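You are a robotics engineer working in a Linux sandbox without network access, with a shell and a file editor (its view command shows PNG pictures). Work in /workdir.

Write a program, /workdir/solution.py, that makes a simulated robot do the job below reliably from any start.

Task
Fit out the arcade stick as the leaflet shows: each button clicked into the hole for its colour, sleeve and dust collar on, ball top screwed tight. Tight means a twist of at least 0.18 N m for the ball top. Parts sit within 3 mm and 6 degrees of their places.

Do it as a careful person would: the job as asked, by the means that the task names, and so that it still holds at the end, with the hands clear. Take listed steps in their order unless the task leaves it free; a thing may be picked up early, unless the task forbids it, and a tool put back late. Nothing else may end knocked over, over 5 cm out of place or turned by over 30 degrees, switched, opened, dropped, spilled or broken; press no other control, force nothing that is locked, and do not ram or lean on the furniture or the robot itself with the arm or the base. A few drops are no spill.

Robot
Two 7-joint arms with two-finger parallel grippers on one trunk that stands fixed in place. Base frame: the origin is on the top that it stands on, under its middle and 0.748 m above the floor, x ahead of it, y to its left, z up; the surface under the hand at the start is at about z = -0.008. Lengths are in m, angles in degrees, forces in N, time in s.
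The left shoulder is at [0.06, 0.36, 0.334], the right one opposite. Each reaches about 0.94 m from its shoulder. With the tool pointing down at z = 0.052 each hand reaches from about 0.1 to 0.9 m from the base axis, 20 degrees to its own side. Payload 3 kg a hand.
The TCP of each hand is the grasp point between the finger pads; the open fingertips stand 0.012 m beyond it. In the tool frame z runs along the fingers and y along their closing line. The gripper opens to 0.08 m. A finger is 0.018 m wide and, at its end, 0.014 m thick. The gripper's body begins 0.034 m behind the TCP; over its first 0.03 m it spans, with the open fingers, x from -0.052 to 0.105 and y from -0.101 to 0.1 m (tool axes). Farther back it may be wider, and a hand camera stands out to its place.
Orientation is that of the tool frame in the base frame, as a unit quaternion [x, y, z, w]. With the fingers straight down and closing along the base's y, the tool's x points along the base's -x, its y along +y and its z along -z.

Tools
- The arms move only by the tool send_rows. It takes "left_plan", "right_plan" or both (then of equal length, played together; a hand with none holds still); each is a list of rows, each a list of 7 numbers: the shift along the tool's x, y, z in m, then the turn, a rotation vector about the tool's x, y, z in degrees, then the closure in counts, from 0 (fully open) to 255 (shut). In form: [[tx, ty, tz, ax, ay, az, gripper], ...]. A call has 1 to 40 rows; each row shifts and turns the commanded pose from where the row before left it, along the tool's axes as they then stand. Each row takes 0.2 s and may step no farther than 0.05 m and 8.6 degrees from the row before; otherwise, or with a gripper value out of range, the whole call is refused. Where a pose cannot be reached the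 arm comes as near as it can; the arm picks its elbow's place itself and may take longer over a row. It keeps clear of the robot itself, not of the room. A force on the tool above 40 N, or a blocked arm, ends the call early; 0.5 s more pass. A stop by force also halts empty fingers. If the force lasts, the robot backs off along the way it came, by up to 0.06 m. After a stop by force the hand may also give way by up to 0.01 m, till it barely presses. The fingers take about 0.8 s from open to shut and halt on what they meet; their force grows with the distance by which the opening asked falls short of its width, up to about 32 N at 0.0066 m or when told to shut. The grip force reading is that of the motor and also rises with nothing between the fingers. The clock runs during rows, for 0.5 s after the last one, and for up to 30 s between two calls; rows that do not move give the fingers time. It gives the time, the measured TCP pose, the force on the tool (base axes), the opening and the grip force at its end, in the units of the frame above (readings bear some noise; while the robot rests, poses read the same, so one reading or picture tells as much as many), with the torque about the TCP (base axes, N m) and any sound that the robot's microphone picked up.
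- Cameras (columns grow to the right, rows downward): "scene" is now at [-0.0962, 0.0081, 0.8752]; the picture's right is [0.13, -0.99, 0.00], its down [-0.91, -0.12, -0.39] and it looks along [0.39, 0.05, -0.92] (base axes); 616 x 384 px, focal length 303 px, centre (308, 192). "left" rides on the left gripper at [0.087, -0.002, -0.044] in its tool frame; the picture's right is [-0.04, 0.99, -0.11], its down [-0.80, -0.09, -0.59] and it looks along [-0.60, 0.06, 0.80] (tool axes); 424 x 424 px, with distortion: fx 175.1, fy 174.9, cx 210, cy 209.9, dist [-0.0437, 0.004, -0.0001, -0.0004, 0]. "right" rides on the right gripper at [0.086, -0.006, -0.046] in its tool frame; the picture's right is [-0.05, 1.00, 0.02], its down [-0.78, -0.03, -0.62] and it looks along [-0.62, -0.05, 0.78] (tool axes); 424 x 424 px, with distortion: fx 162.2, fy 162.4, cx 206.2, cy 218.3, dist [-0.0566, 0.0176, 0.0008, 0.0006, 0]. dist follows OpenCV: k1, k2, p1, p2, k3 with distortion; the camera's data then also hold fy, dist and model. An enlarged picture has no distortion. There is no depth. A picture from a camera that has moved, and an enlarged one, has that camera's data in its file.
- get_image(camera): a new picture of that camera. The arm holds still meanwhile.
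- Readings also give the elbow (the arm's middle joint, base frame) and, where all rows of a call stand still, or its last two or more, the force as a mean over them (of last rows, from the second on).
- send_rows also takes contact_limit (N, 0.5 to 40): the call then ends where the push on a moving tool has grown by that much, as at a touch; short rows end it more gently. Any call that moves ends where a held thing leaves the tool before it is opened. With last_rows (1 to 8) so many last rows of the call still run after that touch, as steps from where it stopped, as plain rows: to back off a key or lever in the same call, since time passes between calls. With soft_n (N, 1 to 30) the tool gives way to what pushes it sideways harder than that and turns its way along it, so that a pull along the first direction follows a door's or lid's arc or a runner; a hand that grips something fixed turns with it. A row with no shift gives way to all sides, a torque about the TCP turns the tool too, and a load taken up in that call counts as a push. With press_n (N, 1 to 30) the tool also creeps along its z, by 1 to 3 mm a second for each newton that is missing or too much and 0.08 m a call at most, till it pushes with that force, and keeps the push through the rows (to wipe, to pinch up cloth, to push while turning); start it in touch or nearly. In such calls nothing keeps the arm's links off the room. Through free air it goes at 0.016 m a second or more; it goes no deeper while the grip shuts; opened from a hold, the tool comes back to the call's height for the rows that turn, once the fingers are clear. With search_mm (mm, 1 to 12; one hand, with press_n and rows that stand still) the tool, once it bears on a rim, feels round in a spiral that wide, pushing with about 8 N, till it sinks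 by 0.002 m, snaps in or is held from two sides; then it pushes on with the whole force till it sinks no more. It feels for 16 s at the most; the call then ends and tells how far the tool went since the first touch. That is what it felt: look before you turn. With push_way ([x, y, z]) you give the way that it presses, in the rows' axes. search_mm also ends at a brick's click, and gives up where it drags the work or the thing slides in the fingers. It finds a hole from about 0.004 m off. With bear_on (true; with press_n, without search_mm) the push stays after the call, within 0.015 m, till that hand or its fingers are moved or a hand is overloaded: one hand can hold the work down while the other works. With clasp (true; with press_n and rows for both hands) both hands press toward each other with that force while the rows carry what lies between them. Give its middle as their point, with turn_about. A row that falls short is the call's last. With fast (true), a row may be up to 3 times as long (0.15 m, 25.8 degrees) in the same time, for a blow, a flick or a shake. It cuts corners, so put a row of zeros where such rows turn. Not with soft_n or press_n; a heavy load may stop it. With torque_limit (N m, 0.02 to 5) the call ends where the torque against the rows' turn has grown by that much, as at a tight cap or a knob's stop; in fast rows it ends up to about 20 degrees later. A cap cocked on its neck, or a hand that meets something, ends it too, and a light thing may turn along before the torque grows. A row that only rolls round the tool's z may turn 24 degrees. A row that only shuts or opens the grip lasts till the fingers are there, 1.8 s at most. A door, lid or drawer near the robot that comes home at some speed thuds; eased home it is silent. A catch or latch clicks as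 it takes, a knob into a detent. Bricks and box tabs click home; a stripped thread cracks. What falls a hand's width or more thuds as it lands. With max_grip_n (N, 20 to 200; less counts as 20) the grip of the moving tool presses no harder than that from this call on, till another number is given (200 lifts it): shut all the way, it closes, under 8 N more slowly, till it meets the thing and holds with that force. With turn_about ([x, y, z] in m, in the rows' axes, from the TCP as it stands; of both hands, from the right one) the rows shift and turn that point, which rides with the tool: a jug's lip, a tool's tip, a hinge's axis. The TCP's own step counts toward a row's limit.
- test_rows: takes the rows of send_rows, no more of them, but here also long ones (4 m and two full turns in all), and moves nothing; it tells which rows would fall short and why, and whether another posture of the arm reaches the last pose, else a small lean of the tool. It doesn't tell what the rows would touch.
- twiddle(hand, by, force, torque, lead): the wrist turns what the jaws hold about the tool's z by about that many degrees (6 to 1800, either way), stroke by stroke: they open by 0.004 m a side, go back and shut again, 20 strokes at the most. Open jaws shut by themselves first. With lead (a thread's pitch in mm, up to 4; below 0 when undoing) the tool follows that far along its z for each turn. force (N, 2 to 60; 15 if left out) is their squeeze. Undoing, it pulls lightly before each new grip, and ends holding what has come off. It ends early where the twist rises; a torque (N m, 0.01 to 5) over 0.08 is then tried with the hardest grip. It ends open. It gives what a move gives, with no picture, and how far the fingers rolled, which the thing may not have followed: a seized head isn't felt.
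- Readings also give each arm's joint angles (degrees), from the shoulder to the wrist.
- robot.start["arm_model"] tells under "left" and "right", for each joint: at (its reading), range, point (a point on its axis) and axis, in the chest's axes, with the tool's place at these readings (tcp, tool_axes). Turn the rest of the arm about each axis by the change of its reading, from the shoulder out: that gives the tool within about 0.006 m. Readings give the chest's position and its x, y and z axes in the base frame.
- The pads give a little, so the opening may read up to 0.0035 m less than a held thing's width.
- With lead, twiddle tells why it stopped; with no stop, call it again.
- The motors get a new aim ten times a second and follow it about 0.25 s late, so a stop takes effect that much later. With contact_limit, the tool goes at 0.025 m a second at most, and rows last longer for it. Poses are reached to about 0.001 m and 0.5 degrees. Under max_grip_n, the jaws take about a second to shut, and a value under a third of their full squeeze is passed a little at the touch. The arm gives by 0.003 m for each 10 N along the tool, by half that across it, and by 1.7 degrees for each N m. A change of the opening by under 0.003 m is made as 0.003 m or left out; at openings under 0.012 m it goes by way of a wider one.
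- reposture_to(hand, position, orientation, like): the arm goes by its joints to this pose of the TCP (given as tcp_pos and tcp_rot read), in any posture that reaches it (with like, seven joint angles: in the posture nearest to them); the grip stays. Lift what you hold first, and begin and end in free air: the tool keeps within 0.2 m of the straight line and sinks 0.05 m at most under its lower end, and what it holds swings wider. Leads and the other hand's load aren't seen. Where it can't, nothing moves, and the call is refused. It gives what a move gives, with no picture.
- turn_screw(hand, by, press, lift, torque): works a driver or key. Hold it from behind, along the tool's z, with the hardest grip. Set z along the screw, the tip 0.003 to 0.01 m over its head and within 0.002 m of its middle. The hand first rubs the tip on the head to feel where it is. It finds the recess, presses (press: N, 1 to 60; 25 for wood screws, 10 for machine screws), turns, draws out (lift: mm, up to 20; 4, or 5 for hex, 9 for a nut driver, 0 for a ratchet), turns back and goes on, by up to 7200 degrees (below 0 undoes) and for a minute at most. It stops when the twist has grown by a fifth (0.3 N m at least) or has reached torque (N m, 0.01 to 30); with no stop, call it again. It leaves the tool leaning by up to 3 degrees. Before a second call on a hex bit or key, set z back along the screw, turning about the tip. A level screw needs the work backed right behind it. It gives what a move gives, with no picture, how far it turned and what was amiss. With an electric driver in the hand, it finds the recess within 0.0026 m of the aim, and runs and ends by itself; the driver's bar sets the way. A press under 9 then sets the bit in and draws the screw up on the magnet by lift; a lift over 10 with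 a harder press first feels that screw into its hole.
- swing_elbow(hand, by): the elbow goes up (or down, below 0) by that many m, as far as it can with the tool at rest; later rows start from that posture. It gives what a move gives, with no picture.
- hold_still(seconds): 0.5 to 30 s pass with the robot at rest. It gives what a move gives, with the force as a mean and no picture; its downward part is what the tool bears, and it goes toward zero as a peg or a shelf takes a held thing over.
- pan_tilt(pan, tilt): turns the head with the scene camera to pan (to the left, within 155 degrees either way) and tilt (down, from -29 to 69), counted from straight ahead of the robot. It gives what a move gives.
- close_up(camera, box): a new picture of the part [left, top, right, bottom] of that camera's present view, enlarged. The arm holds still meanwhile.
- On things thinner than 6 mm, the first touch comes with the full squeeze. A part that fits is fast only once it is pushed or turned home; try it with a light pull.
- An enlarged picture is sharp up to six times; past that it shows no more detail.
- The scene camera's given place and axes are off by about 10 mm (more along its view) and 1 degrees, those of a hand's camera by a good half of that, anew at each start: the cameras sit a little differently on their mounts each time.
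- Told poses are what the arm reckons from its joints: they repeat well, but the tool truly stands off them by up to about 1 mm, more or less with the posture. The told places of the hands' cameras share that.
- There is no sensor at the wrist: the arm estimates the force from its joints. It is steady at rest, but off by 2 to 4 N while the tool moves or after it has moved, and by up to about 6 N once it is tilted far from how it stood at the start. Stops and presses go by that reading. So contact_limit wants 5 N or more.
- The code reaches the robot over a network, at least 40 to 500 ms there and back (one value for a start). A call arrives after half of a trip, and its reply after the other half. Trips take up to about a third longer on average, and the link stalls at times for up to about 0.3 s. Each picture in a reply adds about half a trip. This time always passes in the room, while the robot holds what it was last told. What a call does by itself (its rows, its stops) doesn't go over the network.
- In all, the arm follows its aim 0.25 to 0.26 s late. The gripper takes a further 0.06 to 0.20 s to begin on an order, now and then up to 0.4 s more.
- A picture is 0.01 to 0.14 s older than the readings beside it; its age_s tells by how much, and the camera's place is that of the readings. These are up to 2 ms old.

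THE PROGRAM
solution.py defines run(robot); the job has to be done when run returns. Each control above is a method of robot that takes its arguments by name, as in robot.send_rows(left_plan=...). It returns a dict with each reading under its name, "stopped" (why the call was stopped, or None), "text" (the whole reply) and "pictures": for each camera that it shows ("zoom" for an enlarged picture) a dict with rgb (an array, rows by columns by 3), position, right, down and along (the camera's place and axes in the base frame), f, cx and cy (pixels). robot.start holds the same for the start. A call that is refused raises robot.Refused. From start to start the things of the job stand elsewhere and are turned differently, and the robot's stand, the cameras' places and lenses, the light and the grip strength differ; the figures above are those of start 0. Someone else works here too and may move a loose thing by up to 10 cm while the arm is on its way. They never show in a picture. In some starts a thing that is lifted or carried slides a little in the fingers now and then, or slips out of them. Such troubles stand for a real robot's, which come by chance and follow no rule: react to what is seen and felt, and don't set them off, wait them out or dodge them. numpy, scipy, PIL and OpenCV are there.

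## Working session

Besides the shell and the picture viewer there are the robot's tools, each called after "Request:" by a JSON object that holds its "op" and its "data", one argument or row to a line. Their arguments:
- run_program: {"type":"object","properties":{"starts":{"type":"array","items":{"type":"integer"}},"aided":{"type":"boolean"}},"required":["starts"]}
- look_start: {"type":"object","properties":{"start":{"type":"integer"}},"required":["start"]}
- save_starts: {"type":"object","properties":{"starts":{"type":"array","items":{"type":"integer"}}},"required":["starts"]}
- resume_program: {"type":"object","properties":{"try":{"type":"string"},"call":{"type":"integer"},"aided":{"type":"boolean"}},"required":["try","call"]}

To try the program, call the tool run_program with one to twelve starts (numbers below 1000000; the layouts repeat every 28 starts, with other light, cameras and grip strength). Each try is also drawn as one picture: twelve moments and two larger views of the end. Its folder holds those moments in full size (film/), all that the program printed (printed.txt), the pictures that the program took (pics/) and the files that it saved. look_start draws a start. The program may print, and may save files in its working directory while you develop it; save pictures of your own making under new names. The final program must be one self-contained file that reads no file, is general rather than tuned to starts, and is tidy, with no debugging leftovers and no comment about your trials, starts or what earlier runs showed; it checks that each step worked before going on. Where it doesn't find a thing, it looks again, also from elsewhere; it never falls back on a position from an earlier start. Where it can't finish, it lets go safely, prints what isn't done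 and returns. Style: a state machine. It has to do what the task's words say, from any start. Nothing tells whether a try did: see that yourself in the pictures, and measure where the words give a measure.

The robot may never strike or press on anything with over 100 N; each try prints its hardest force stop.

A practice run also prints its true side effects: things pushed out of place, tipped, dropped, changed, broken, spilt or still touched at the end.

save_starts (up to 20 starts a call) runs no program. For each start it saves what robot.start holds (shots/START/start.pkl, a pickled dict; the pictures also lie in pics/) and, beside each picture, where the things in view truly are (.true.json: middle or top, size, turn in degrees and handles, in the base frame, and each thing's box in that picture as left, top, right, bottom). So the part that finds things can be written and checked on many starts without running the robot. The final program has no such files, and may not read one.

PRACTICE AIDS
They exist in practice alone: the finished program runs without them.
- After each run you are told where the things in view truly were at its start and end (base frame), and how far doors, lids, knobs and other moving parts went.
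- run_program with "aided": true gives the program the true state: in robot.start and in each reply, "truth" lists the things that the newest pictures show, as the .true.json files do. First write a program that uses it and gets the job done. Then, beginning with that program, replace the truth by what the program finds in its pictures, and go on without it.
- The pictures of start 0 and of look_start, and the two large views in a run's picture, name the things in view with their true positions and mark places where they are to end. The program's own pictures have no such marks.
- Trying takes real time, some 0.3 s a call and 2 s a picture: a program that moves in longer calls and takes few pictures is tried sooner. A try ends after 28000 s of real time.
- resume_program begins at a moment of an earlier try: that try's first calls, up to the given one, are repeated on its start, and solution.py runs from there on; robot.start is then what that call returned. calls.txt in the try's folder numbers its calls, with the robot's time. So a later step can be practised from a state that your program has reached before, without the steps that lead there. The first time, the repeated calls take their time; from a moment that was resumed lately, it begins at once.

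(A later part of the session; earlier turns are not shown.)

```bash
cd /workdir/dev; cat src/80_job.py
```

```text
# ---------------------------------------------------------------- the job

Step = namedtuple("Step", "kind hole")

# pan, tilt
HEAD_POSES = [(0, 66), (14, 60), (-8, 69), (24, 55)]
# yaw, pitch, distance, slant
CALIBRATION_VIEWS = [(0, 0, 0.24, 25), (-60, 25, 0.17, 40), (-130, 0, 0.17, 35), (-40, -20, 0.25, 15),
                     (40, 0, 0.16, 35), (90, 28, 0.24, 15), (150, 0, 0.17, 35)]
HOLE_ORDER = (3, 2, 1, 0, 7, 6, 5, 4)
PRESS_FORCE = 32
TIGHTENING_TORQUE = 0.3
LAST_TWIST = 6
MOST_TRIES = 20


class Job:
    """The state machine: each state does one thing, checks it, and returns the next state."""

    def __init__(self, robot):
        self.rig = Rig(robot)
        self.arms = self.rig.arms
        self.room = Room([arm.chain.shoulder for arm in self.arms])
        self.steps = None
        self.arm = self.part = self.stance = self.overview = None
        self.last_seen = self.fasten = self.first_stroke = None
        self.avoided = []
        self.tries = self.turned = 0

    def run(self):
        state = self.make_way
        while state:
            try:
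                state = state()
            except Setback as setback:
                print(f"{state.__name__}: {setback}")
                self.tries += 1
                state = self.recover if self.tries <= MOST_TRIES else self.finish

    @property
    def seat(self):
        return self.room.seat(*self.steps[0])

    def seat_of(self, part):
        return self.room.seat(*next(step for step in self.steps if step.kind == part.kind))

    # ------------------------------------------------------------ getting to know the place

    def make_way(self):
        """Raises both arms out of the scene camera's view."""
        for arm in self.arms:
            arm.move(np.array([*arm.position[:2], max(arm.position[2], 0.42)]), step=0.04)
        for arm in sorted(self.arms, key=lambda arm: arm.position[1] * arm.chain.side):
            arm.reposture(arm.parking())
        pan, tilt = HEAD_POSES[self.tries % len(HEAD_POSES)]
        self.rig.act("pan_tilt", pan=pan, tilt=tilt)
        return self.survey

    def survey(self):
        """Finds the case and reads the leaflet, with the hand cameras if the scene camera can't."""
        room = self.room
        self.overview = self.rig.overview("scene", np.zeros(6))
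        room.case = find_case(Map(self.overview, CASE_HEIGHT), {})
        if not room.case:
            raise Setback("the case isn't in sight")
        views = itertools.chain([self.overview], (self.rig.overview(arm.name, arm.fix) for arm in self.arms))
        leaflet = next(filter(None, (find_leaflet(Map(view, room.table)) for view in views)), None)
        if not leaflet:
            raise Setback("the leaflet can't be read")
        colours, room.card = leaflet
        self.steps = [Step(f"{colours[hole]} button", hole) for hole in HOLE_ORDER]
        self.steps += [Step(kind, None) for kind in ("sleeve", "collar", "ball top")]
        room.wanted = Counter(step.kind for step in self.steps)
        self.read_room()
        return self.calibrate

    def calibrate(self):
        """Looks at the case from several sides to learn its size and how the cameras really sit."""
        room, sightings = self.room, [("scene", self.overview, self.room.case)]
        for arm in self.arms:
            middle = room.case.place(HOLES.mean(0))
            for wish in CALIBRATION_VIEWS:
                view = self.view_from(arm, middle, 0.1, wish[0] - 45 * arm.chain.side, *wish[1:])
                seen = view and find_case(Map(view, middle[2], around(middle, 0.2)), {}, arm.fingers())
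                if seen:
                    sightings.append((arm.name, view, seen))
                    middle[:2] = seen.place(HOLES.mean(0))[:2]
        fixes, case, error = adjust(sightings, room.case)
        if len(sightings) < 5 or error > 0.001:
            raise Setback("the views of the case don't agree")
        for arm in self.arms:
            arm.fix = fixes.get(arm.name, arm.fix)
        self.rig.scene_fix, room.case, room.doubt = fixes["scene"], case, 0.0
        self.overview = View(self.overview.picture, self.rig.scene_fix)
        self.read_room()
        self.tries = 0
        return self.choose

    def read_room(self):
        """Enters what the overview shows into the room."""
        room = self.room
        top = Map(self.overview, room.table)
        _, room.card = find_leaflet(top) or (None, room.card)
        room.corner, room.other_mat = find_corner(top, room.card), find_other_mat(top)
        room.parts = find_parts(self.overview, room)

    # ------------------------------------------------------------ fetching a part

    def choose(self):
        """Picks the part, the arm and the grip for the next step, or a part that has to go out of the way first."""
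        self.tries += 1
        if not self.steps or self.tries > MOST_TRIES:
            return self.finish
        parts = [part for part in self.room.parts if part.kind == self.steps[0].kind and (part.score >= SURE or self.tries > 1)]
        options = self.ways_to_take(parts) or self.ways_to_take(
            [other for part in parts for other in parts_in_the_way(self.arms, self.room, part, self.seat)])
        for _, stance, part in sorted(options, key=lambda option: option[0])[:12]:
            self.use(stance.arm)
            if stance.arm.can_reach(stance.low, stance.rotation):
                self.stance, self.part = stance, part
                return self.approach
        if options:
            return self.choose
        for part in parts:
            part.score = min(part.score, SURE - 0.1)
        return self.recover

    def ways_to_take(self, parts):
        options = []
        for part in parts:
            takes, direct = plan_fetch(self.arms, self.room, part, self.seat_of(part))
            extra = 10 * (not direct) + 30 * (part.score < SURE)
            options += [(take.cost + extra + (take.arm is not self.arm) + self.dislike(take), take, part) for take in takes]
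        return options

    def approach(self):
        """Goes over the part and sees where it is now."""
        arm, stance, room, expected = self.stance.arm, self.stance, self.room, self.part
        self.last_seen = expected.position
        self.use(arm)
        self.avoided.append(stance)
        try:
            self.travel(stance.joints)
        except Refusal:
            return self.choose
        arm.set_opening(stance.opening)
        view = arm.look(expected.position, 0.06)
        fresh = self.note_parts(view, expected.position, 0.07, expected)
        near = [part for part in fresh if part.kind == expected.kind and norm(part.position - expected.position) < 0.015]
        if not near:
            self.note_parts(arm.look(expected.position, 0.14), expected.position, 0.16)
            return self.choose
        self.part = near[0]
        low = stance.low + grip_point(self.part, stance.rotation, room) - grip_point(expected, stance.rotation, room)
        planner = Planner(arm, room, arm.asked_opening, without=self.part)
        if self.part.axis @ expected.axis < 0.98 or planner.hand_gaps(planner.hand, low, stance.rotation).min() < 0.0005:
            return self.choose
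        if not arm.can_slide(low, stance.rotation):
            return self.choose
        self.stance = stance._replace(low=low, high=stance.high + (low - stance.low) * (1, 1, 0))
        return self.grasp

    def grasp(self):
        """Lowers the fingers round the part, shuts them and lifts."""
        arm, stance, part = self.arm, self.stance, self.part
        over = self.room.support(part.position) + part.scale * BALL.height + 0.005 - lowest_tip(stance.rotation)[2]
        way = stance.high - stance.low
        arm.move(stance.low + way * min(1.0, (over - stance.low[2]) / way[2]), stance.rotation, 0.005, contact_limit=10)
        if not self.lower(stance.low, 0.003):
            raise Setback(f"the hand met something on its way down to the {part.kind}")
        arm.set_opening(0)
        if not 0.6 * part.shape.width < arm.opening < 2 * part.radius + 0.001:
            raise Setback(f"the fingers didn't get the {part.kind}")
        arm.hold(part)
        self.avoided.pop()
        self.room.parts.remove(part)
        arm.move(stance.high, stance.rotation, step=0.012)
        return self.carry

    def search(self):
        """Looks for a missing part with the hand cameras, first where the scene camera can't see."""
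        room, kind = self.room, self.steps[0].kind
        x, y = np.meshgrid(np.arange(-0.06, 0.8, 0.025), np.arange(-0.4, 0.8, 0.025))
        cells = np.stack([x.ravel(), y.ravel(), np.full(x.size, room.table + 0.008)], 1)
        cells = cells[distances(cells, room.furniture() + [room.case_solid()]).min(1) > 0.005]
        middle = room.case.position if self.last_seen is None else self.last_seen
        chance = np.where(self.is_overseen(cells), 0.03, 1.0)
        chance *= np.exp(-(norm(cells - middle) / 0.3) ** 2)
        chance += sum(norm(cells - part.position) < 0.03 for part in room.parts if part.kind == kind)
        for _ in range(16):
            if any(part.kind == kind and part.score >= SURE for part in room.parts):
                break
            cell = cells[np.argmax(np.exp(-(norm(cells[:, None] - cells) / 0.08) ** 2) @ chance * chance ** 0.3)]
            chance[norm(cells - cell) < 0.03] *= 0.1
            towards_case = np.degrees(np.arctan2(*(room.case.position - cell)[1::-1]))
            for arm in sorted(self.arms, key=lambda arm: abs(norm((cell - arm.chain.shoulder)[:2]) - 0.55)):
                view = self.view_from(arm, cell, 0.13, towards_case, 0, 0.22, 20)
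                if view:
                    self.note_parts(view, cell, 0.17)
                    seen = view.holds(view.project(cells), 25) & room.in_sight(view.origin, cells, [room.case_solid()])
                    chance[seen & (norm(cells - cell) < 0.13)] *= 0.01
                    break
        return self.choose

    # ------------------------------------------------------------ fitting a part

    def carry(self):
        """Brings the part over its seat, if this grip can seat it."""
        arm = self.arm
        if not self.check_grip() or abs(arm.held.axis[1]) > 0.06 or arm.held.kind != self.steps[0].kind:
            return self.set_down
        places = seating_stances(arm, self.room, arm.held, self.seat)
        return self.insert if self.bring(places) else self.set_down

    def insert(self):
        """Lines the part up with its seat by sight and lowers it by touch."""
        arm, room, rotation = self.arm, self.room, self.stance.rotation
        planned = self.seat.position
        self.look_at_case(self.seat.position)
        if norm(self.seat.position - planned) > 0.006:
            return self.carry
        seat, entry = self.seat, entry_height(self.seat, room)
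        for gap in (0.005, 0.002):
            if not self.check_grip() or arm.carried().tilt > 2.5:
                raise Setback(f"the {seat.kind} has slid in the fingers")
            aim = np.array([*seat.position[:2], entry + gap]) - rotation @ arm.held.foot
            arm.move(aim, rotation, step=0.005, contact_limit=10)
        low = release_point(arm.held, seat, rotation, room)
        low[:2] = aim[:2]
        if seat.shape is BALL:
            arm.feel(low - 0.003 * UP)
            return self.catch_thread
        self.rig.heard_snap = False
        if not self.lower(low, 0.0012):
            arm.play([arm.aim] * 3, press_n=6, search_mm=3, push_way=(-UP @ rotation).tolist())
            if arm.carried().foot[2] > entry - 0.004:
                raise Setback(f"the {seat.kind} didn't find its seat")
        self.let_go()
        return self.check_seat

    def check_seat(self):
        """Sees whether the part has come to rest in its seat."""
        if not self.is_seated(self.arm.look(self.seat.position, 0.035), self.arm.fingers()):
            raise Setback(f"the {self.seat.kind} isn't seen in its seat")
        return self.press if self.seat.shape is BUTTON else self.tick_off

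    def press(self):
        """Pushes the button home with the shut fingers, little by little, till it clicks."""
        arm, self.fasten = self.arm, self.press
        crown = self.seat.position + UP * (self.seat.height / 2 + UNCLICKED)
        arm.set_opening(0)
        self.go_over(lambda rotation: crown - lowest_tip(rotation))
        arm.move(self.stance.low + 0.003 * UP, self.stance.rotation, step=0.005, contact_limit=10)
        unloaded, push = arm.reading("contact_force")[2], 0
        arm.feel(self.stance.low - 0.001 * UP)
        while not self.rig.heard_snap and push < PRESS_FORCE and arm.aim[0][2] > self.stance.low[2] - 0.016:
            stopped = arm.play(arm.line(arm.aim[0] - 0.0015 * UP, None, 0.0006))
            push = PRESS_FORCE if stopped else arm.reading("contact_force")[2] - unloaded
        home = self.rig.heard_snap or (push >= PRESS_FORCE and abs(arm.position[2] + UNCLICKED - self.stance.low[2]) < 0.001)
        arm.rise(self.stance.high[2])
        if not home:
            self.fasten = None
            raise Setback("the button didn't click")
        return self.tick_off

    def catch_thread(self):
        """Turns the ball top, still held, till a light pull shows that it is on the thread."""
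        arm, pivot = self.arm, self.seat.position
        planner = Planner(arm, self.room, arm.opening)
        for _ in range(2):
            arm.play(arm.arc(pivot, planner.free_turn(arm.joints, pivot, -30), 8, 0.0005))
            self.turned = planner.free_turn(arm.joints, pivot, 90)
            arm.play(arm.arc(pivot, self.turned, 6, 0.0005), torque_limit=TIGHTENING_TORQUE)
            level, rest = arm.position[2], np.array([*arm.aim[0][:2], arm.position[2]])
            arm.play(arm.line(rest + 0.003 * UP, None, 0.0008))
            caught = arm.position[2] < level + 0.0015
            arm.play(arm.line(rest, None, 0.001))
            if caught:
                self.fasten = self.screw
                self.let_go()
                return self.screw
        print("catch_thread: the thread hasn't caught")
        arm.rise(self.stance.high[2])
        return self.set_down

    def screw(self):
        """Sets the open fingers round the ball top, in a posture that leaves room to turn."""
        thread_left = self.seat.scale * max(0.0, THREAD_LENGTH - THREAD_LEAD * self.turned / 360)
        planned = self.seat.position
        options = [stance for arm in self.arms for stance in turning_stances(arm, self.room, self.seat.moved(UP * thread_left))]
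        if not options:
            raise Setback("no hand can get at the ball top")
        stance = min(options, key=lambda stance: stance.cost + 2 * (stance.arm is not self.arm) + self.dislike(stance))
        self.use(stance.arm)
        self.avoided.append(stance)
        self.travel(stance.joints)
        self.arm.set_opening(stance.opening)
        self.look_at_case(planned)
        shift = self.seat.position - planned
< truncated 73 characters >.high + shift)
        self.arm.move(self.stance.high)
        if not self.lower(self.stance.low, 0.004):
            raise Setback("the hand met something on its way down to the ball top")
        self.avoided.pop()
        self.first_stroke = None
        return self.stroke

    def stroke(self):
        """Turns the open hand back, grips, and turns the ball top on till the stroke ends or it resists."""
        arm, pivot = self.arm, self.seat.position
        if self.turned > 2 * 360 * THREAD_LENGTH / THREAD_LEAD:
            raise Setback("the ball top doesn't get tight")
        planner = Planner(arm, self.room, self.stance.opening)
        arm.play(arm.arc(pivot, planner.free_turn(arm.joints, pivot, -STROKE / (1 if self.first_stroke else 2)), 8.5))
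        arm.set_opening(0)
        if arm.opening < 0.6 * BALL.width:
            self.fasten = None
            raise Setback("the ball top isn't on the shaft")
        stroke, before = max(0, planner.free_turn(arm.joints, pivot, STROKE + LAST_TWIST) - LAST_TWIST), arm.rotation
        resisted = arm.play(arm.arc(pivot, stroke, 8.5, THREAD_LEAD * stroke / 360), torque_limit=TIGHTENING_TORQUE + 0.05)
        self.turned += max(angle_between(before, arm.rotation), 20)
        if resisted:
            return self.tighten
        arm.set_opening(self.stance.opening)
        self.first_stroke = self.first_stroke or (stroke, arm.reading("elbow"))
        if stroke > max(20, 0.6 * self.first_stroke[0]) and norm(arm.reading("elbow") - self.first_stroke[1]) < 0.06:
            return self.stroke
        if self.first_stroke[0] <= 20:
            self.avoided.append(self.stance)
        arm.rise(self.stance.high[2])
        return self.screw

    def tighten(self):
        """Twists the ball top slowly, and reads that twist from what goes when the fingers open."""
        arm = self.arm
        arm.play(arm.arc(self.seat.position, LAST_TWIST, 1))
        twist = arm.reading("moment")[2]
        arm.set_opening(self.stance.opening)
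        if twist - arm.reading("moment")[2] < TIGHTENING_TORQUE:
            return self.stroke
        arm.rise(self.stance.high[2])
        return self.check_seat

    def tick_off(self):
        kind, hole = self.steps.pop(0)
        if hole is None:
            self.room.on_shaft.append(kind)
        else:
            self.room.case.fitted[hole] = KINDS[kind][1]
        self.room.wanted[kind] -= 1
        self.tries, self.avoided, self.last_seen, self.fasten = 0, [], None, None
        print(f"fitted: {kind}")
        return self.choose

    def set_down(self):
        """Stands the part on a free spot, as upright as the hand can, to take it anew."""
        arm, room, held = self.arm, self.room, self.arm.held
        planner = Planner(arm, room, approach_opening(held))
        wished = upright_pitch(held)
        pitches = sorted({float(np.clip(wished, -limit, limit)) for limit in range(0, 64, 3)}, key=abs)[::-1]
        awaited = [part for part in room.parts if part.kind == self.steps[0].kind != held.kind]
        spots = [spot for spot in free_spots(room) if all(norm(spot - part.position) > 0.22 for part in awaited)]
        spots = spots[:30:3] + spots[30::12] + (list(room.case.place(PLATE_SPOTS)) if held.shape is COLLAR else [])
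        for pitch, spot in itertools.product(pitches, spots):
            def aim(rotation):
                turned = held.moved(0, rotation)
                return spot + UP * turned.depth() - turned.position

            places = stances(planner, [pitch], aim, room.case.position[2] + CARRY_HEIGHT, range(0, 360, 30))
            standing = Part(held.kind, held.scale, spot + UP * held.height / 2)
            if places and plan_fetch(self.arms, room, standing, self.seat_of(held))[1] and self.bring(places):
                break
        else:
            raise Setback(f"there is no place to set the {held.kind} down")
        if not arm.feel(self.stance.low + 0.012 * UP, 0.004):
            arm.feel(self.stance.low - 0.004 * UP)
        if held.shape is BALL:
            room.ball_axes = arm.carried().axes
        self.let_go()
        self.note_parts(arm.look(spot, 0.08), spot, 0.09)
        return self.choose

    # ------------------------------------------------------------ trouble and the end

    def recover(self):
        """Gets the hand up and clear, and finds out what has become of the part."""
        arm, room = self.arm, self.room
        if room.doubt:
            self.arm = None
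            return self.make_way
        if arm:
            arm.play([arm.aim] * 2)
            if arm.held and arm.opening < 0.6 * arm.held.shape.width:
                self.last_seen, arm.held = arm.position, None
            if not arm.held and arm.opening > arm.asked_opening + 0.003:
                arm.set_opening(arm.opening + 0.008)
            arm.rise(max(room.case.position[2] + CARRY_HEIGHT, self.stance.high[2] if self.stance else 0))
            if arm.held:
                return self.carry
        self.look_over()
        if arm and (self.fasten or self.is_seated(self.overview)):
            self.use(arm)
            room.parts = [part for part in room.parts if norm(part.position - self.seat.position) > 0.01]
            return self.fasten or {BUTTON: self.press, BALL: self.screw}.get(self.seat.shape, self.tick_off)
        return self.search

    def finish(self):
        """Puts down what is held, takes the hands away and tells what isn't done."""
        for act in (self.set_down, self.lay_down, self.withdraw, self.withdraw):
            try:
                if self.arm and (self.arm.held or act == self.withdraw):
                    act()
            except Setback as setback:
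                print(f"finish: {setback}")
        if self.steps is None:
            print("not done: nothing was fitted")
        for kind, hole in self.steps or []:
            print(f"not done: {kind}" + ("" if hole is None else f" in hole {hole + 1}"))

    def lay_down(self):
        """Lowers the held part onto whatever is under it."""
        self.stance = self.stance._replace(high=self.arm.position, rotation=self.arm.rotation)
        for level in np.arange(self.arm.position[2], self.room.table, -0.05):
            if self.arm.feel(np.array([*self.stance.high[:2], level - 0.05]), 0.003):
                break
        self.let_go()

    def withdraw(self):
        self.use(None)

    # ------------------------------------------------------------ moving

    def use(self, arm):
        """Makes an arm the working one, after the other has been parked."""
        if self.arm and self.arm is not arm:
            self.travel(self.arm.parking())
        self.arm = arm

    def travel(self, joints):
        """Takes the working arm to a posture by a clear way, and by another if the robot refuses that."""
        arm = self.arm
        planner = Planner(arm, self.room, arm.opening)
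        for _ in range(4):
            for posture in planner.route(arm.joints, joints):
                try:
                    arm.reposture(posture)
                except Refusal:
                    pose = arm.chain.forward(posture)[:2]
                    if planner.slide(arm.joints, [pose]) is None or not arm.can_slide(*pose):
                        arm.refused = np.vstack([arm.refused, posture])
                        break
                    arm.move(*pose)
            else:
                return
            if np.allclose(posture, joints):
                break
        raise Refusal("the robot finds no way there")

    def bring(self, places):
        """Takes the hand over one of the stances, in straight lines if it can; returns whether there was one."""
        arm = self.arm
        if not places:
            return False
        planner = Planner(arm, self.room, arm.opening)
        places = sorted(places, key=lambda place: place.cost + self.dislike(place) + angle_between(place.rotation, arm.rotation) / 90)
        good = [place for place in places if place.cost < places[0].cost + 2]
        for rise, place in itertools.product((0, 0.035, 0.1), good[:6]):
            level = max(arm.position[2], place.high[2]) + rise
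            poses = [(np.array([*arm.position[:2], level]), arm.rotation), (np.array([*place.high[:2], level]), place.rotation),
                     (place.high, place.rotation)]
            run = planner.slide(arm.joints, poses)
            if run is None:
                continue
            down, _ = arm.chain.follow(run[-1:], place.low, place.rotation)
            if planner.strain(down) < planner.strain(place.joints[None]) + 1.5:
                for position, rotation in poses:
                    if norm(position - arm.position) > 0.003 or angle_between(rotation, arm.rotation) > 2:
                        arm.move(position, rotation)
                break
        else:
            place = places[0]
            self.travel(place.joints)
        self.stance = place
        if not arm.can_slide(place.low, place.rotation):
            self.avoided.append(place)
            arm.out_of_reach.append((place.low, place.rotation))
            raise Setback("the arm can't go down there")
        return True

    def go_over(self, aim):
        """Takes the empty hand over aim(rotation), as upright as it can be there."""
        planner = Planner(self.arm, self.room, self.arm.opening)
        hover = self.seat.position[2] + self.seat.height / 2 + 0.035
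        if not any(self.bring(stances(planner, pitches, aim, hover)) for pitches in PITCH_TIERS):
            raise Setback(f"the hand can't get at the {self.seat.kind}")

    def lower(self, point, step):
        """Lowers the hand by touch, past light brushes; returns whether it got to the point."""
        for _ in range(3):
            level = self.arm.position[2]
            if not self.arm.feel(point, step) or self.arm.position[2] < point[2] + 0.002:
                return True
            if self.arm.position[2] > level - 0.0007:
                break
        return False

    def dislike(self, stance):
        """Extra cost for stances like those that have failed in this step."""
        return 4 * sum(other.arm is stance.arm and norm(other.low - stance.low) < 0.02
                       and angle_between(other.rotation, stance.rotation) < 25 for other in self.avoided) ** 2

    def let_go(self):
        arm = self.arm
        self.last_seen = arm.position
        arm.set_opening(arm.opening + 0.008)
        arm.held = None
        arm.move(self.stance.high, self.stance.rotation, step=0.01)

    # ------------------------------------------------------------ looking

    def look_over(self):
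        """Parks the arms and finds the case and the loose parts anew from above."""
        room = self.room
        self.use(None)
        self.overview = self.rig.overview("scene", self.rig.scene_fix)
        self.follow_case(find_case(Map(self.overview, room.case.position[2]), room.case.fitted), self.overview)
        hidden = [part for part in room.parts if not self.is_overseen(part.position + circle(part.radius + 0.01, 8)).all()]
        room.parts = surest(find_parts(self.overview, room) + hidden, room.wanted)

    def is_overseen(self, points):
        """Whether the scene camera sees points past the case and the parked arms."""
        screens = [self.room.case_solid()] + [solid for arm in self.arms for solid in arm.solids(arm.parking())]
        return self.room.in_sight(self.overview.origin, points, screens)

    def view_from(self, arm, point, radius, *wish):
        """A close-up of a point from about the wished side, or None if the arm can't see it."""
        joints = Planner(arm, self.room, FULL_OPENING).viewpoint(point + UP * (0.005 + self.room.doubt), *wish)
        if joints is None:
            return None
        self.use(arm)
        try:
            self.travel(joints)
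        except Refusal:
            return None
        return arm.look(point, radius)

    def note_parts(self, view, middle, radius, expected=None):
        """Brings the room's parts up to date with a hand camera's view; returns those that it shows."""
        room = self.room
        fresh = find_parts(view, room, around(middle, radius), self.arm.fingers(), expected)

        def trust(part):
            if part in fresh:
                return part.score + (part.score >= SURE)
            return part.score - 0.3 * (norm(part.position - middle) < 0.7 * radius)

        old = [part for part in room.parts if part is not expected and trust(part) > SURE - 0.3]
        room.parts = surest(fresh + old, room.wanted, trust)
        return [part for part in room.parts if part in fresh]

    def look_at_case(self, point):
        """Measures the case anew near a point, and looks farther if it has been moved."""
        arm, case = self.arm, self.room.case
        point = np.array([*point[:2], case.position[2]])
        seen = fit(arm.look(point, 0.085), case, CASE_SLACK, (0.005, 0.002, 0.001), arm.fingers())
        if seen.score > 0.55:
            self.room.case = seen
            return
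        view = arm.look(point, 0.25)
        if not self.follow_case(find_case(Map(view, point[2], around(point, 0.3)), case.fitted, arm.fingers()), view):
            raise Setback("the case isn't where it was")

    def follow_case(self, seen, view):
        """Takes over the place of the case as it was seen; returns whether it was seen."""
        case = self.room.case
        if seen and norm(seen.rim() - case.rim())[:2].max() > 0.004:
            moved = copy.copy(case)
            moved.position = view.on_level(view.project(seen.position), case.position[2])
            moved.axes = spin(UP, np.arctan2(seen.axes[1, 0], seen.axes[0, 0]))
            self.room.case = fit(view, moved, CASE_SLACK, (0.005, 0.002, 0.001))
        return seen is not None

    def check_grip(self):
        """Sees how the part sits in the fingers now; returns whether that could be made out."""
        arm = self.arm
        if arm.opening < 0.6 * arm.held.shape.width:
            raise Setback(f"the {arm.held.kind} has left the fingers")
        part, hiders = arm.carried(), arm.fingers()
        view = arm.look(part.position, 0.032)
        best = fit(view, part, (0.0003, 0.0005, 0.0005, 0.2, 0.2, 0), (0.0015, 0.001), hiders, arm.rotation)
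        slid = fit(view, part, (0.003, 0.0007, 0.004, 1, 6, 1), (0.01, 0.004, 0.002, 0.001, 0.001), hiders, arm.rotation)
        if slid.score > best.score + 0.1:
            best = slid
        if best.score > 0.55:
            arm.hold(best)
        return best.score > 0.55

    def is_seated(self, view, hiders=()):
        """Whether a view shows the step's part in its seat."""
        part = self.seat.moved(UP * UNCLICKED / 2 * (self.seat.shape is BUTTON))
        seen = fit(view, part, (0.0005, 0.0005, 0.002, 0.5, 0.5, 0), (0.004, 0.002, 0.001), hiders)
        return seen.score > 0.55 and norm(seen.position - part.position) < 0.0025


def run(robot):
    Job(robot).run()
```

```bash
cd /workdir/dev; cat src/00_head.py src/10_maths.py src/30_view.py src/40_shapes.py src/50_fit.py
```

```text
"""Fits out the arcade stick: eight buttons, then sleeve, dust collar and ball top.

The job is a state machine (class Job, at the end). Before it come the tools that it uses:
the arms' kinematics, the fitting of outlines in pictures, a model of the room and a planner.
"""
import copy
import functools
import itertools
from collections import Counter, namedtuple

import cv2
import numpy as np
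from scipy.optimize import least_squares
from scipy.sparse.csgraph import dijkstra
from scipy.spatial.transform import Rotation
# ---------------------------------------------------------------- small maths

UP = np.array([0.0, 0.0, 1.0])
FINGERS_DOWN = np.diag([-1.0, 1.0, -1.0])


def dot(a, b):
    return np.sum(a * b, axis=-1)


def norm(a):
    return np.linalg.norm(a, axis=-1)


def unit(a):
    a = np.asarray(a, float)
    return a / np.maximum(norm(a), 1e-12)[..., None]


def wrap(degrees):
    return (degrees + 180.0) % 360.0 - 180.0


def apply(R, v):
    return (R @ np.asarray(v)[..., None])[..., 0]


def spin(axis, radians):
    """Rotation matrices about one unit axis."""
    K = np.cross(np.eye(3), axis)
    angle = np.asarray(radians)[..., None, None]
    return np.eye(3) + np.sin(angle) * K + (1 - np.cos(angle)) * (K @ K)


def angle_between(a, b):
    """Degrees between two orientations."""
    return np.degrees(Rotation.from_matrix(a.T @ b).magnitude())


def tool_down(yaw, pitch=0.0):
    """Fingers down, the hand camera facing yaw; pitch leans the hand about its closing line."""
    return spin(UP, np.radians(yaw)) @ spin([0, 1, 0], np.radians(pitch)) @ FINGERS_DOWN
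# ---------------------------------------------------------------- pictures


class View:
    """An undistorted picture with its camera; fix is a correction of the camera's mount."""

    def __init__(self, picture, fix=(0.0,) * 6):
        self.picture = picture
        self.f = picture["f"]
        self.centre = np.array([picture["cx"], picture["cy"]]) - 0.5
        self.size = np.array(picture["rgb"].shape[1::-1])
        told = np.stack([picture["right"], picture["down"], picture["along"]], 1)
        self.origin = picture["position"] + told @ fix[:3]
        self.axes = told @ Rotation.from_rotvec(fix[3:]).as_matrix()

    def smooth(self):
        return cv2.GaussianBlur(self.picture["rgb"].astype(np.float32), (0, 0), 0.7)

    def project(self, points):
        local = (points - self.origin) @ self.axes
        return self.centre + self.f * local[..., :2] / np.maximum(local[..., 2:], 1e-3)

    def ray(self, pixels):
        flat = (np.asarray(pixels, float) - self.centre) / self.f
        return unit(np.concatenate([flat, np.ones_like(flat[..., :1])], -1) @ self.axes.T)

    def on_level(self, pixels, z):
        ray = self.ray(pixels)
        return self.origin + ray * (z - self.origin[2]) / np.minimum(ray[..., 2:], -1e-3)

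    def pixel_size(self, points):
        return np.maximum((points - self.origin) @ self.axes[:, 2], 1e-3) / self.f

    def holds(self, pixels, border=1):
        return np.all((pixels >= border) & (pixels < self.size - 1 - border), axis=-1)


def stitch(tiles):
    """One picture from enlargements that were taken from one place."""
    f = tiles[0]["f"]
    corners = [(-np.array([t["cx"], t["cy"]]) * f / t["f"], f / t["f"]) for t in tiles]
    low = np.min([corner for corner, _ in corners], 0)
    high = np.max([c + s * np.array(t["rgb"].shape[1::-1]) for (c, s), t in zip(corners, tiles)], 0)
    width, height = (high - low).astype(int)
    rgb = np.full((height, width, 3), 128, np.uint8)
    for (corner, scale), tile in zip(corners, tiles):
        shift = corner - low + (scale - 1) / 2
        place = np.array([[scale, 0, shift[0]], [0, scale, shift[1]]])
        inside = cv2.warpAffine(np.ones(tile["rgb"].shape[:2], np.uint8), place, (width, height)) > 0
        rgb[inside] = cv2.warpAffine(tile["rgb"], place, (width, height), borderMode=cv2.BORDER_REPLICATE)[inside]
    return dict(tiles[0], rgb=rgb, cx=-low[0], cy=-low[1])


def sample(image, pixels):
    """Bilinear values of an image at an array (rows, columns, 2) of pixels."""
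    at = pixels.astype(np.float32)
    return cv2.remap(image, at[..., 0], at[..., 1], cv2.INTER_LINEAR, borderMode=cv2.BORDER_REPLICATE)
# ---------------------------------------------------------------- the kit
# Sizes are nominal; the kit's scale is measured on the case.

HUES = {"red": 357.0, "yellow": 42.0, "green": 130.0, "blue": 219.0, "purple": 271.0}
COLOURS = ("red", "yellow", "green", "blue")

CASE_HALF = np.array([0.145, 0.088])
CASE_HEIGHT = 0.05
CASE_CORNER = 0.014
HOLE_RADIUS = 0.015
FAR_ROW = np.array([(-0.0018, 0.0188, 0), (0.037, 0.0316, 0), (0.077, 0.0316, 0), (0.1148, 0.0206, 0)])
HOLES = np.concatenate([FAR_ROW, FAR_ROW + (-0.005, -0.042, 0)])
STRIPE = np.array([(x, y, 0) for x in (-0.1175, 0.028) for y in (-0.0663, -0.0609)])
SHAFT = np.array([-0.088, 0.0, 0.0])
SHAFT_RADIUS = 0.0045
SHAFT_SHOULDER = 0.026
SHAFT_HEIGHT = 0.034
THREAD_LENGTH = SHAFT_HEIGHT - SHAFT_SHOULDER
THREAD_LEAD = 0.001
BUTTON_BODY = 0.018
UNCLICKED = 0.0013


def circle(radius, count=48):
    angle = (np.arange(count) + 0.5) * 2 * np.pi / count
    return radius * np.stack([np.cos(angle), np.sin(angle), 0 * angle], 1)


class Shape:
    """A body of revolution, made of convex pieces that are given as rings (radius, height).

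    rims are the sharp rings on its end faces, rests the tilts other than upright that it can lie at;
    width is the jaws' gap when it is held, and grips are the TCP's heights, the firmest first.
    """

    def __init__(self, pieces, rims, rests, width, grips):
        self.rims, self.rests, self.width, self.grips = rims, rests, width, grips
        self.rings = np.concatenate(pieces)
        self.radius, self.height = self.rings.max(0)
        self.pieces = [np.concatenate([circle(r) + h * UP for r, h in piece]) for piece in pieces]


BUTTON = Shape([[(0.0131, 0), (0.0147, 0.0024), (0.0147, BUTTON_BODY)],
                [(0.0166, BUTTON_BODY), (0.0166, 0.0202), (0.0153, 0.0212)],
                [(0.012, 0.0212), (0.012, 0.0258), (0.006, 0.0273)]],
               rims=[(0.012, 0.0258), (0.0131, 0)], rests=[83.5, 180], width=0.0332, grips=(0.0253, 0.0283, 0.0338))
SLEEVE = Shape([[(0.0068, 0), (0.0068, 0.0256)]],
               rims=[(0.0049, 0), (0.0049, 0.0256)], rests=[90], width=0.0136, grips=(0.0235, 0.027, 0.031))
COLLAR = Shape([[(0.019, 0), (0.019, 0.002)], [(0.0108, 0.002), (0.0108, 0.011)]],
               rims=[(0.0072, 0), (0.0072, 0.011), (0.0108, 0.011)], rests=[180], width=0.0216, grips=(0.016, 0.019))
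BALL = Shape([[(0.0175 * np.sin(a), 0.0153 - 0.0175 * np.cos(a)) for a in np.linspace(0.507, 3.1, 24)]],
             rims=[(0.0033, 0)], rests=[], width=0.035, grips=(0.019, 0.023))
KINDS = {**{f"{colour} button": (BUTTON, colour) for colour in COLOURS},
         "sleeve": (SLEEVE, "dark"), "collar": (COLLAR, "dark"), "ball top": (BALL, "purple")}


class Part:
    """A loose part; its frame has z along the axis and the origin in the middle."""

    least_share = 0.55

    def __init__(self, kind, scale, position, axes=np.eye(3)):
        self.kind, self.scale, self.position, self.axes = kind, scale, np.array(position), axes
        self.shape, self.look = KINDS[kind]
        self.radius, self.height = scale * self.shape.radius, scale * self.shape.height
        self.score = 0.0

    @property
    def axis(self):
        return self.axes[:, 2]

    @property
    def tilt(self):
        return np.degrees(np.arccos(np.clip(self.axis[2], -1, 1)))

    @property
    def foot(self):
        return self.position - self.axis * self.height / 2

    def depth(self):
        """How far its lowest point is under its middle."""
        radius, height = self.scale * self.shape.rings.T
        return np.max(radius * norm(self.axis[:2]) - (height - self.height / 2) * self.axis[2])

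    def pieces(self):
        return [(self.foot + self.scale * piece @ self.axes.T, self.look) for piece in self.shape.pieces]

    def marks(self, eye):
        """The rims that face an eye."""
        rims = [(self.foot + self.scale * (circle(r) + h * UP) @ self.axes.T, h) for r, h in self.shape.rims]
        return [(rim, "rim") for rim, h in rims if unit(eye - rim[0]) @ self.axis * (1 if h else -1) > 0.3]

    def moved(self, shift, turn=np.eye(3)):
        """The same part after a turn about the origin and a shift."""
        return Part(self.kind, self.scale, shift + turn @ self.position, turn @ self.axes)


class Case:
    """The case; its frame lies in the plate, x from the shaft to the holes."""

    least_share = 0.2

    def __init__(self, position, axes, scale):
        self.position, self.axes, self.scale = position, axes, scale
        self.fitted = {}
        self.score = 0.0

    def place(self, nominal):
        return self.position + self.scale * np.asarray(nominal) @ self.axes.T

    def rim(self):
        corners = circle(CASE_CORNER, 24)
        return self.place(corners + np.sign(corners) * [*(CASE_HALF - CASE_CORNER), 0])

    def block(self):
        return np.concatenate([self.rim(), self.rim() - self.scale * CASE_HEIGHT * UP])

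    def covers(self, point, border=0.0):
        return np.all(np.abs((point - self.position) @ self.axes)[:2] < self.scale * CASE_HALF + border)

    def pieces(self):
        return [(self.place(piece + HOLES[index] - BUTTON_BODY * UP), colour)
                for index, colour in self.fitted.items() for piece in BUTTON.pieces[1:]]

    def marks(self, eye):
        holes = [circle(HOLE_RADIUS) + hole for index, hole in enumerate(HOLES) if index not in self.fitted]
        return [(self.rim(), "light"), (self.place(STRIPE), "dark")] + [(self.place(hole), "hole") for hole in holes]
# ---------------------------------------------------------------- fitting outlines

QUARTER_TURN = np.array([[0.0, -1.0], [1.0, 0.0]])


def likeness(rgb, look):
    """How much colours resemble a look; it drops by 1 or more across a clear border."""
    rgb = np.asarray(rgb, np.float32)
    if look not in HUES:
        return np.log(rgb.max(-1) + 4) * (2.5 if look == "light" else -2.5)
    angles = np.radians(HUES[look] - np.array([0, 120, 240], np.float32))
    along, across = rgb @ np.cos(angles), rgb @ np.sin(angles)
    return 4 * np.maximum(along - 0.8 * np.abs(across), 0) / (rgb.max(-1) + 8)


def hull(pixels):
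    """Indices of the convex hull and the outward normals of its sides."""
    index = cv2.convexHull(pixels.astype(np.float32), returnPoints=False)[:, 0]
    return index, unit(np.roll(pixels[index], -1, 0) - pixels[index]) @ QUARTER_TURN


def inside(pixels, cloud, border):
    if np.any(pixels.min(0) > cloud.max(0) + border) or np.any(pixels.max(0) < cloud.min(0) - border):
        return np.zeros(len(pixels), bool)
    index, normals = hull(cloud)
    return np.all(pixels @ normals.T - dot(cloud[index], normals) < border, axis=1)


def outline(view, body, hiders):
    """Visible points of a body's outline as (points, normals, look), and their share of the whole."""
    pieces, marks = body.pieces(), body.marks(view.origin)
    clouds = [view.project(points) for points, _ in pieces + marks]
    hiders = [view.project(points) for points in hiders]
    runs, whole = [], 0
    for number, ((points, look), cloud) in enumerate(zip(pieces + marks, clouds)):
        index, normals = hull(cloud)
        corners = points[index]
        sides = np.roll(corners, -1, 0) - corners
        ends = np.cumsum(norm(sides))
        at = np.linspace(0, ends[-1], int(150 * np.sqrt(ends[-1])), endpoint=False)
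        side = np.searchsorted(ends, at, "right")
        spots = corners[side] + sides[side] - unit(sides[side]) * (ends[side] - at)[:, None]
        pixels, keep = view.project(spots), np.ones(len(spots), bool)
        for other in clouds[:len(pieces)]:
            if number < len(pieces) and other is not cloud:
                keep &= ~inside(pixels, other, 0.5)
        whole += keep.sum()
        keep &= view.holds(pixels, 4)
        for other in hiders:
            keep &= ~inside(pixels, other, 3)
        if keep.any():
            runs.append((spots[keep], normals[side][keep], look))
    return runs, sum(len(run[0]) for run in runs) / whole


def edge_peaks(view, points, normals, look, steps):
    """Along each normal, the strength of every edge that suits the look, and its offset in pixels."""
    steps = np.arange(steps[0] - 3, steps[-1] + 3.1, 0.5)
    lines = view.project(points)[:, None] + normals[:, None] * steps[:, None]
    along = normals[:, None] @ QUARTER_TURN * 0.0009 / np.median(view.pixel_size(points))
    profile = np.mean([sample(view.smooth, lines + s * along) for s in np.linspace(-1, 1, 7)], 0)
    slope = norm(profile[:, 6:-4] - profile[:, 4:-6])
    before, here, after = slope[:, :-2], slope[:, 1:-1], slope[:, 2:]
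    strength = here * ((here > before) & (here >= after) & (here > 1.2 + 0.025 * profile[:, 6:-6].max(-1)))
    if look != "rim":
        like = likeness(profile, look)
        strength *= np.clip(like[:, 1:-11] - like[:, 11:-1] + 0.3, 0, 1)
    strength /= strength.max(1, keepdims=True) + 1e-6
    if look == "hole":
        strength = (strength > 0.45) * (np.cumsum(strength[:, ::-1] > 0.45, 1)[:, ::-1] == 1) * 1.0
    bend = np.minimum(before - 2 * here + after, -1e-6)
    return strength, steps[6:-6] + np.clip(0.25 * (before - after) / bend, -0.25, 0.25)


def best_shift(strength, normals, span, blur):
    """The shift in the picture that lays the most of an outline on edges."""
    support = cv2.dilate(np.sqrt(strength), np.ones((1, 2 * int(blur) + 1), np.uint8))
    support = cv2.GaussianBlur(support, (0, 1), blur)
    grid = np.linspace(-span, span, 2 * int(span / blur) + 1)
    shifts = np.stack(np.meshgrid(grid, grid), -1).reshape(-1, 2)
    shifts = shifts[norm(shifts) <= span]
    votes = np.take_along_axis(support, np.rint(2 * (normals @ shifts.T + span)).astype(int), 1).mean(0)
    return shifts[np.argmax(votes - 0.03 * norm(shifts) / span)]


def fit(view, body, slack, reaches, hiders=(), frame=np.eye(3)):
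    """A copy of the body moved onto its outline in the view, scored by the share of it that is matched.

    slack tells how far it may be off: three shifts (m) and three turns (degrees) in the frame's axes.
    """
    start, body = body, copy.copy(body)
    slack = np.array([*slack[:3], *np.radians(slack[3:])])
    moved = np.zeros(6)
    for reach in reaches:
        runs, share = outline(view, body, hiders)
        if share < 0.15:
            body.score = 0.0
            break
        points, normals = (np.concatenate([run[i] for run in runs]) for i in (0, 1))
        size = view.pixel_size(points)
        noise, span = 0.00015 + 0.5 * size, np.ceil(reach / np.median(size)) + 1
        strength, offsets = map(np.concatenate, zip(*[edge_peaks(view, *run, (-span, span)) for run in runs]))
        expected = normals @ best_shift(strength, normals, span, max(1.0, np.median(noise / size)))
        nearness = np.exp(-2 * ((offsets - expected[:, None]) / min(span, 0.003 / np.median(size))) ** 2)
        pick = np.arange(len(points)), np.argmax(strength * nearness, 1)
        edge, found = view.project(points) + normals * offsets[pick][:, None], strength[pick] > 0
        planes = unit(np.cross(view.ray(edge), view.ray(edge + normals @ QUARTER_TURN)))
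        gap = dot(planes, points - view.origin)
        J = np.hstack([planes @ frame, np.cross(points - body.position, planes) @ frame]) * slack
        miss = (offsets[pick] - expected) * size
        for width in np.geomspace(min(reach, 0.002), 0.0003, 5):
            weight = found / (1 + (miss / np.maximum(width, noise)) ** 2) ** 2 / (1.5 * noise) ** 2
            step = -np.linalg.solve(J.T * weight @ J + np.eye(6), J.T * weight @ gap + moved)
            miss = gap + J @ step
        moved += step
        body.position = start.position + frame @ (moved * slack)[:3]
        body.axes = Rotation.from_rotvec(frame @ (moved * slack)[3:]).as_matrix() @ start.axes
        body.score = np.mean(found & (np.abs(miss) < 2 * noise)) * min(1.0, share / body.least_share)
    return body
```

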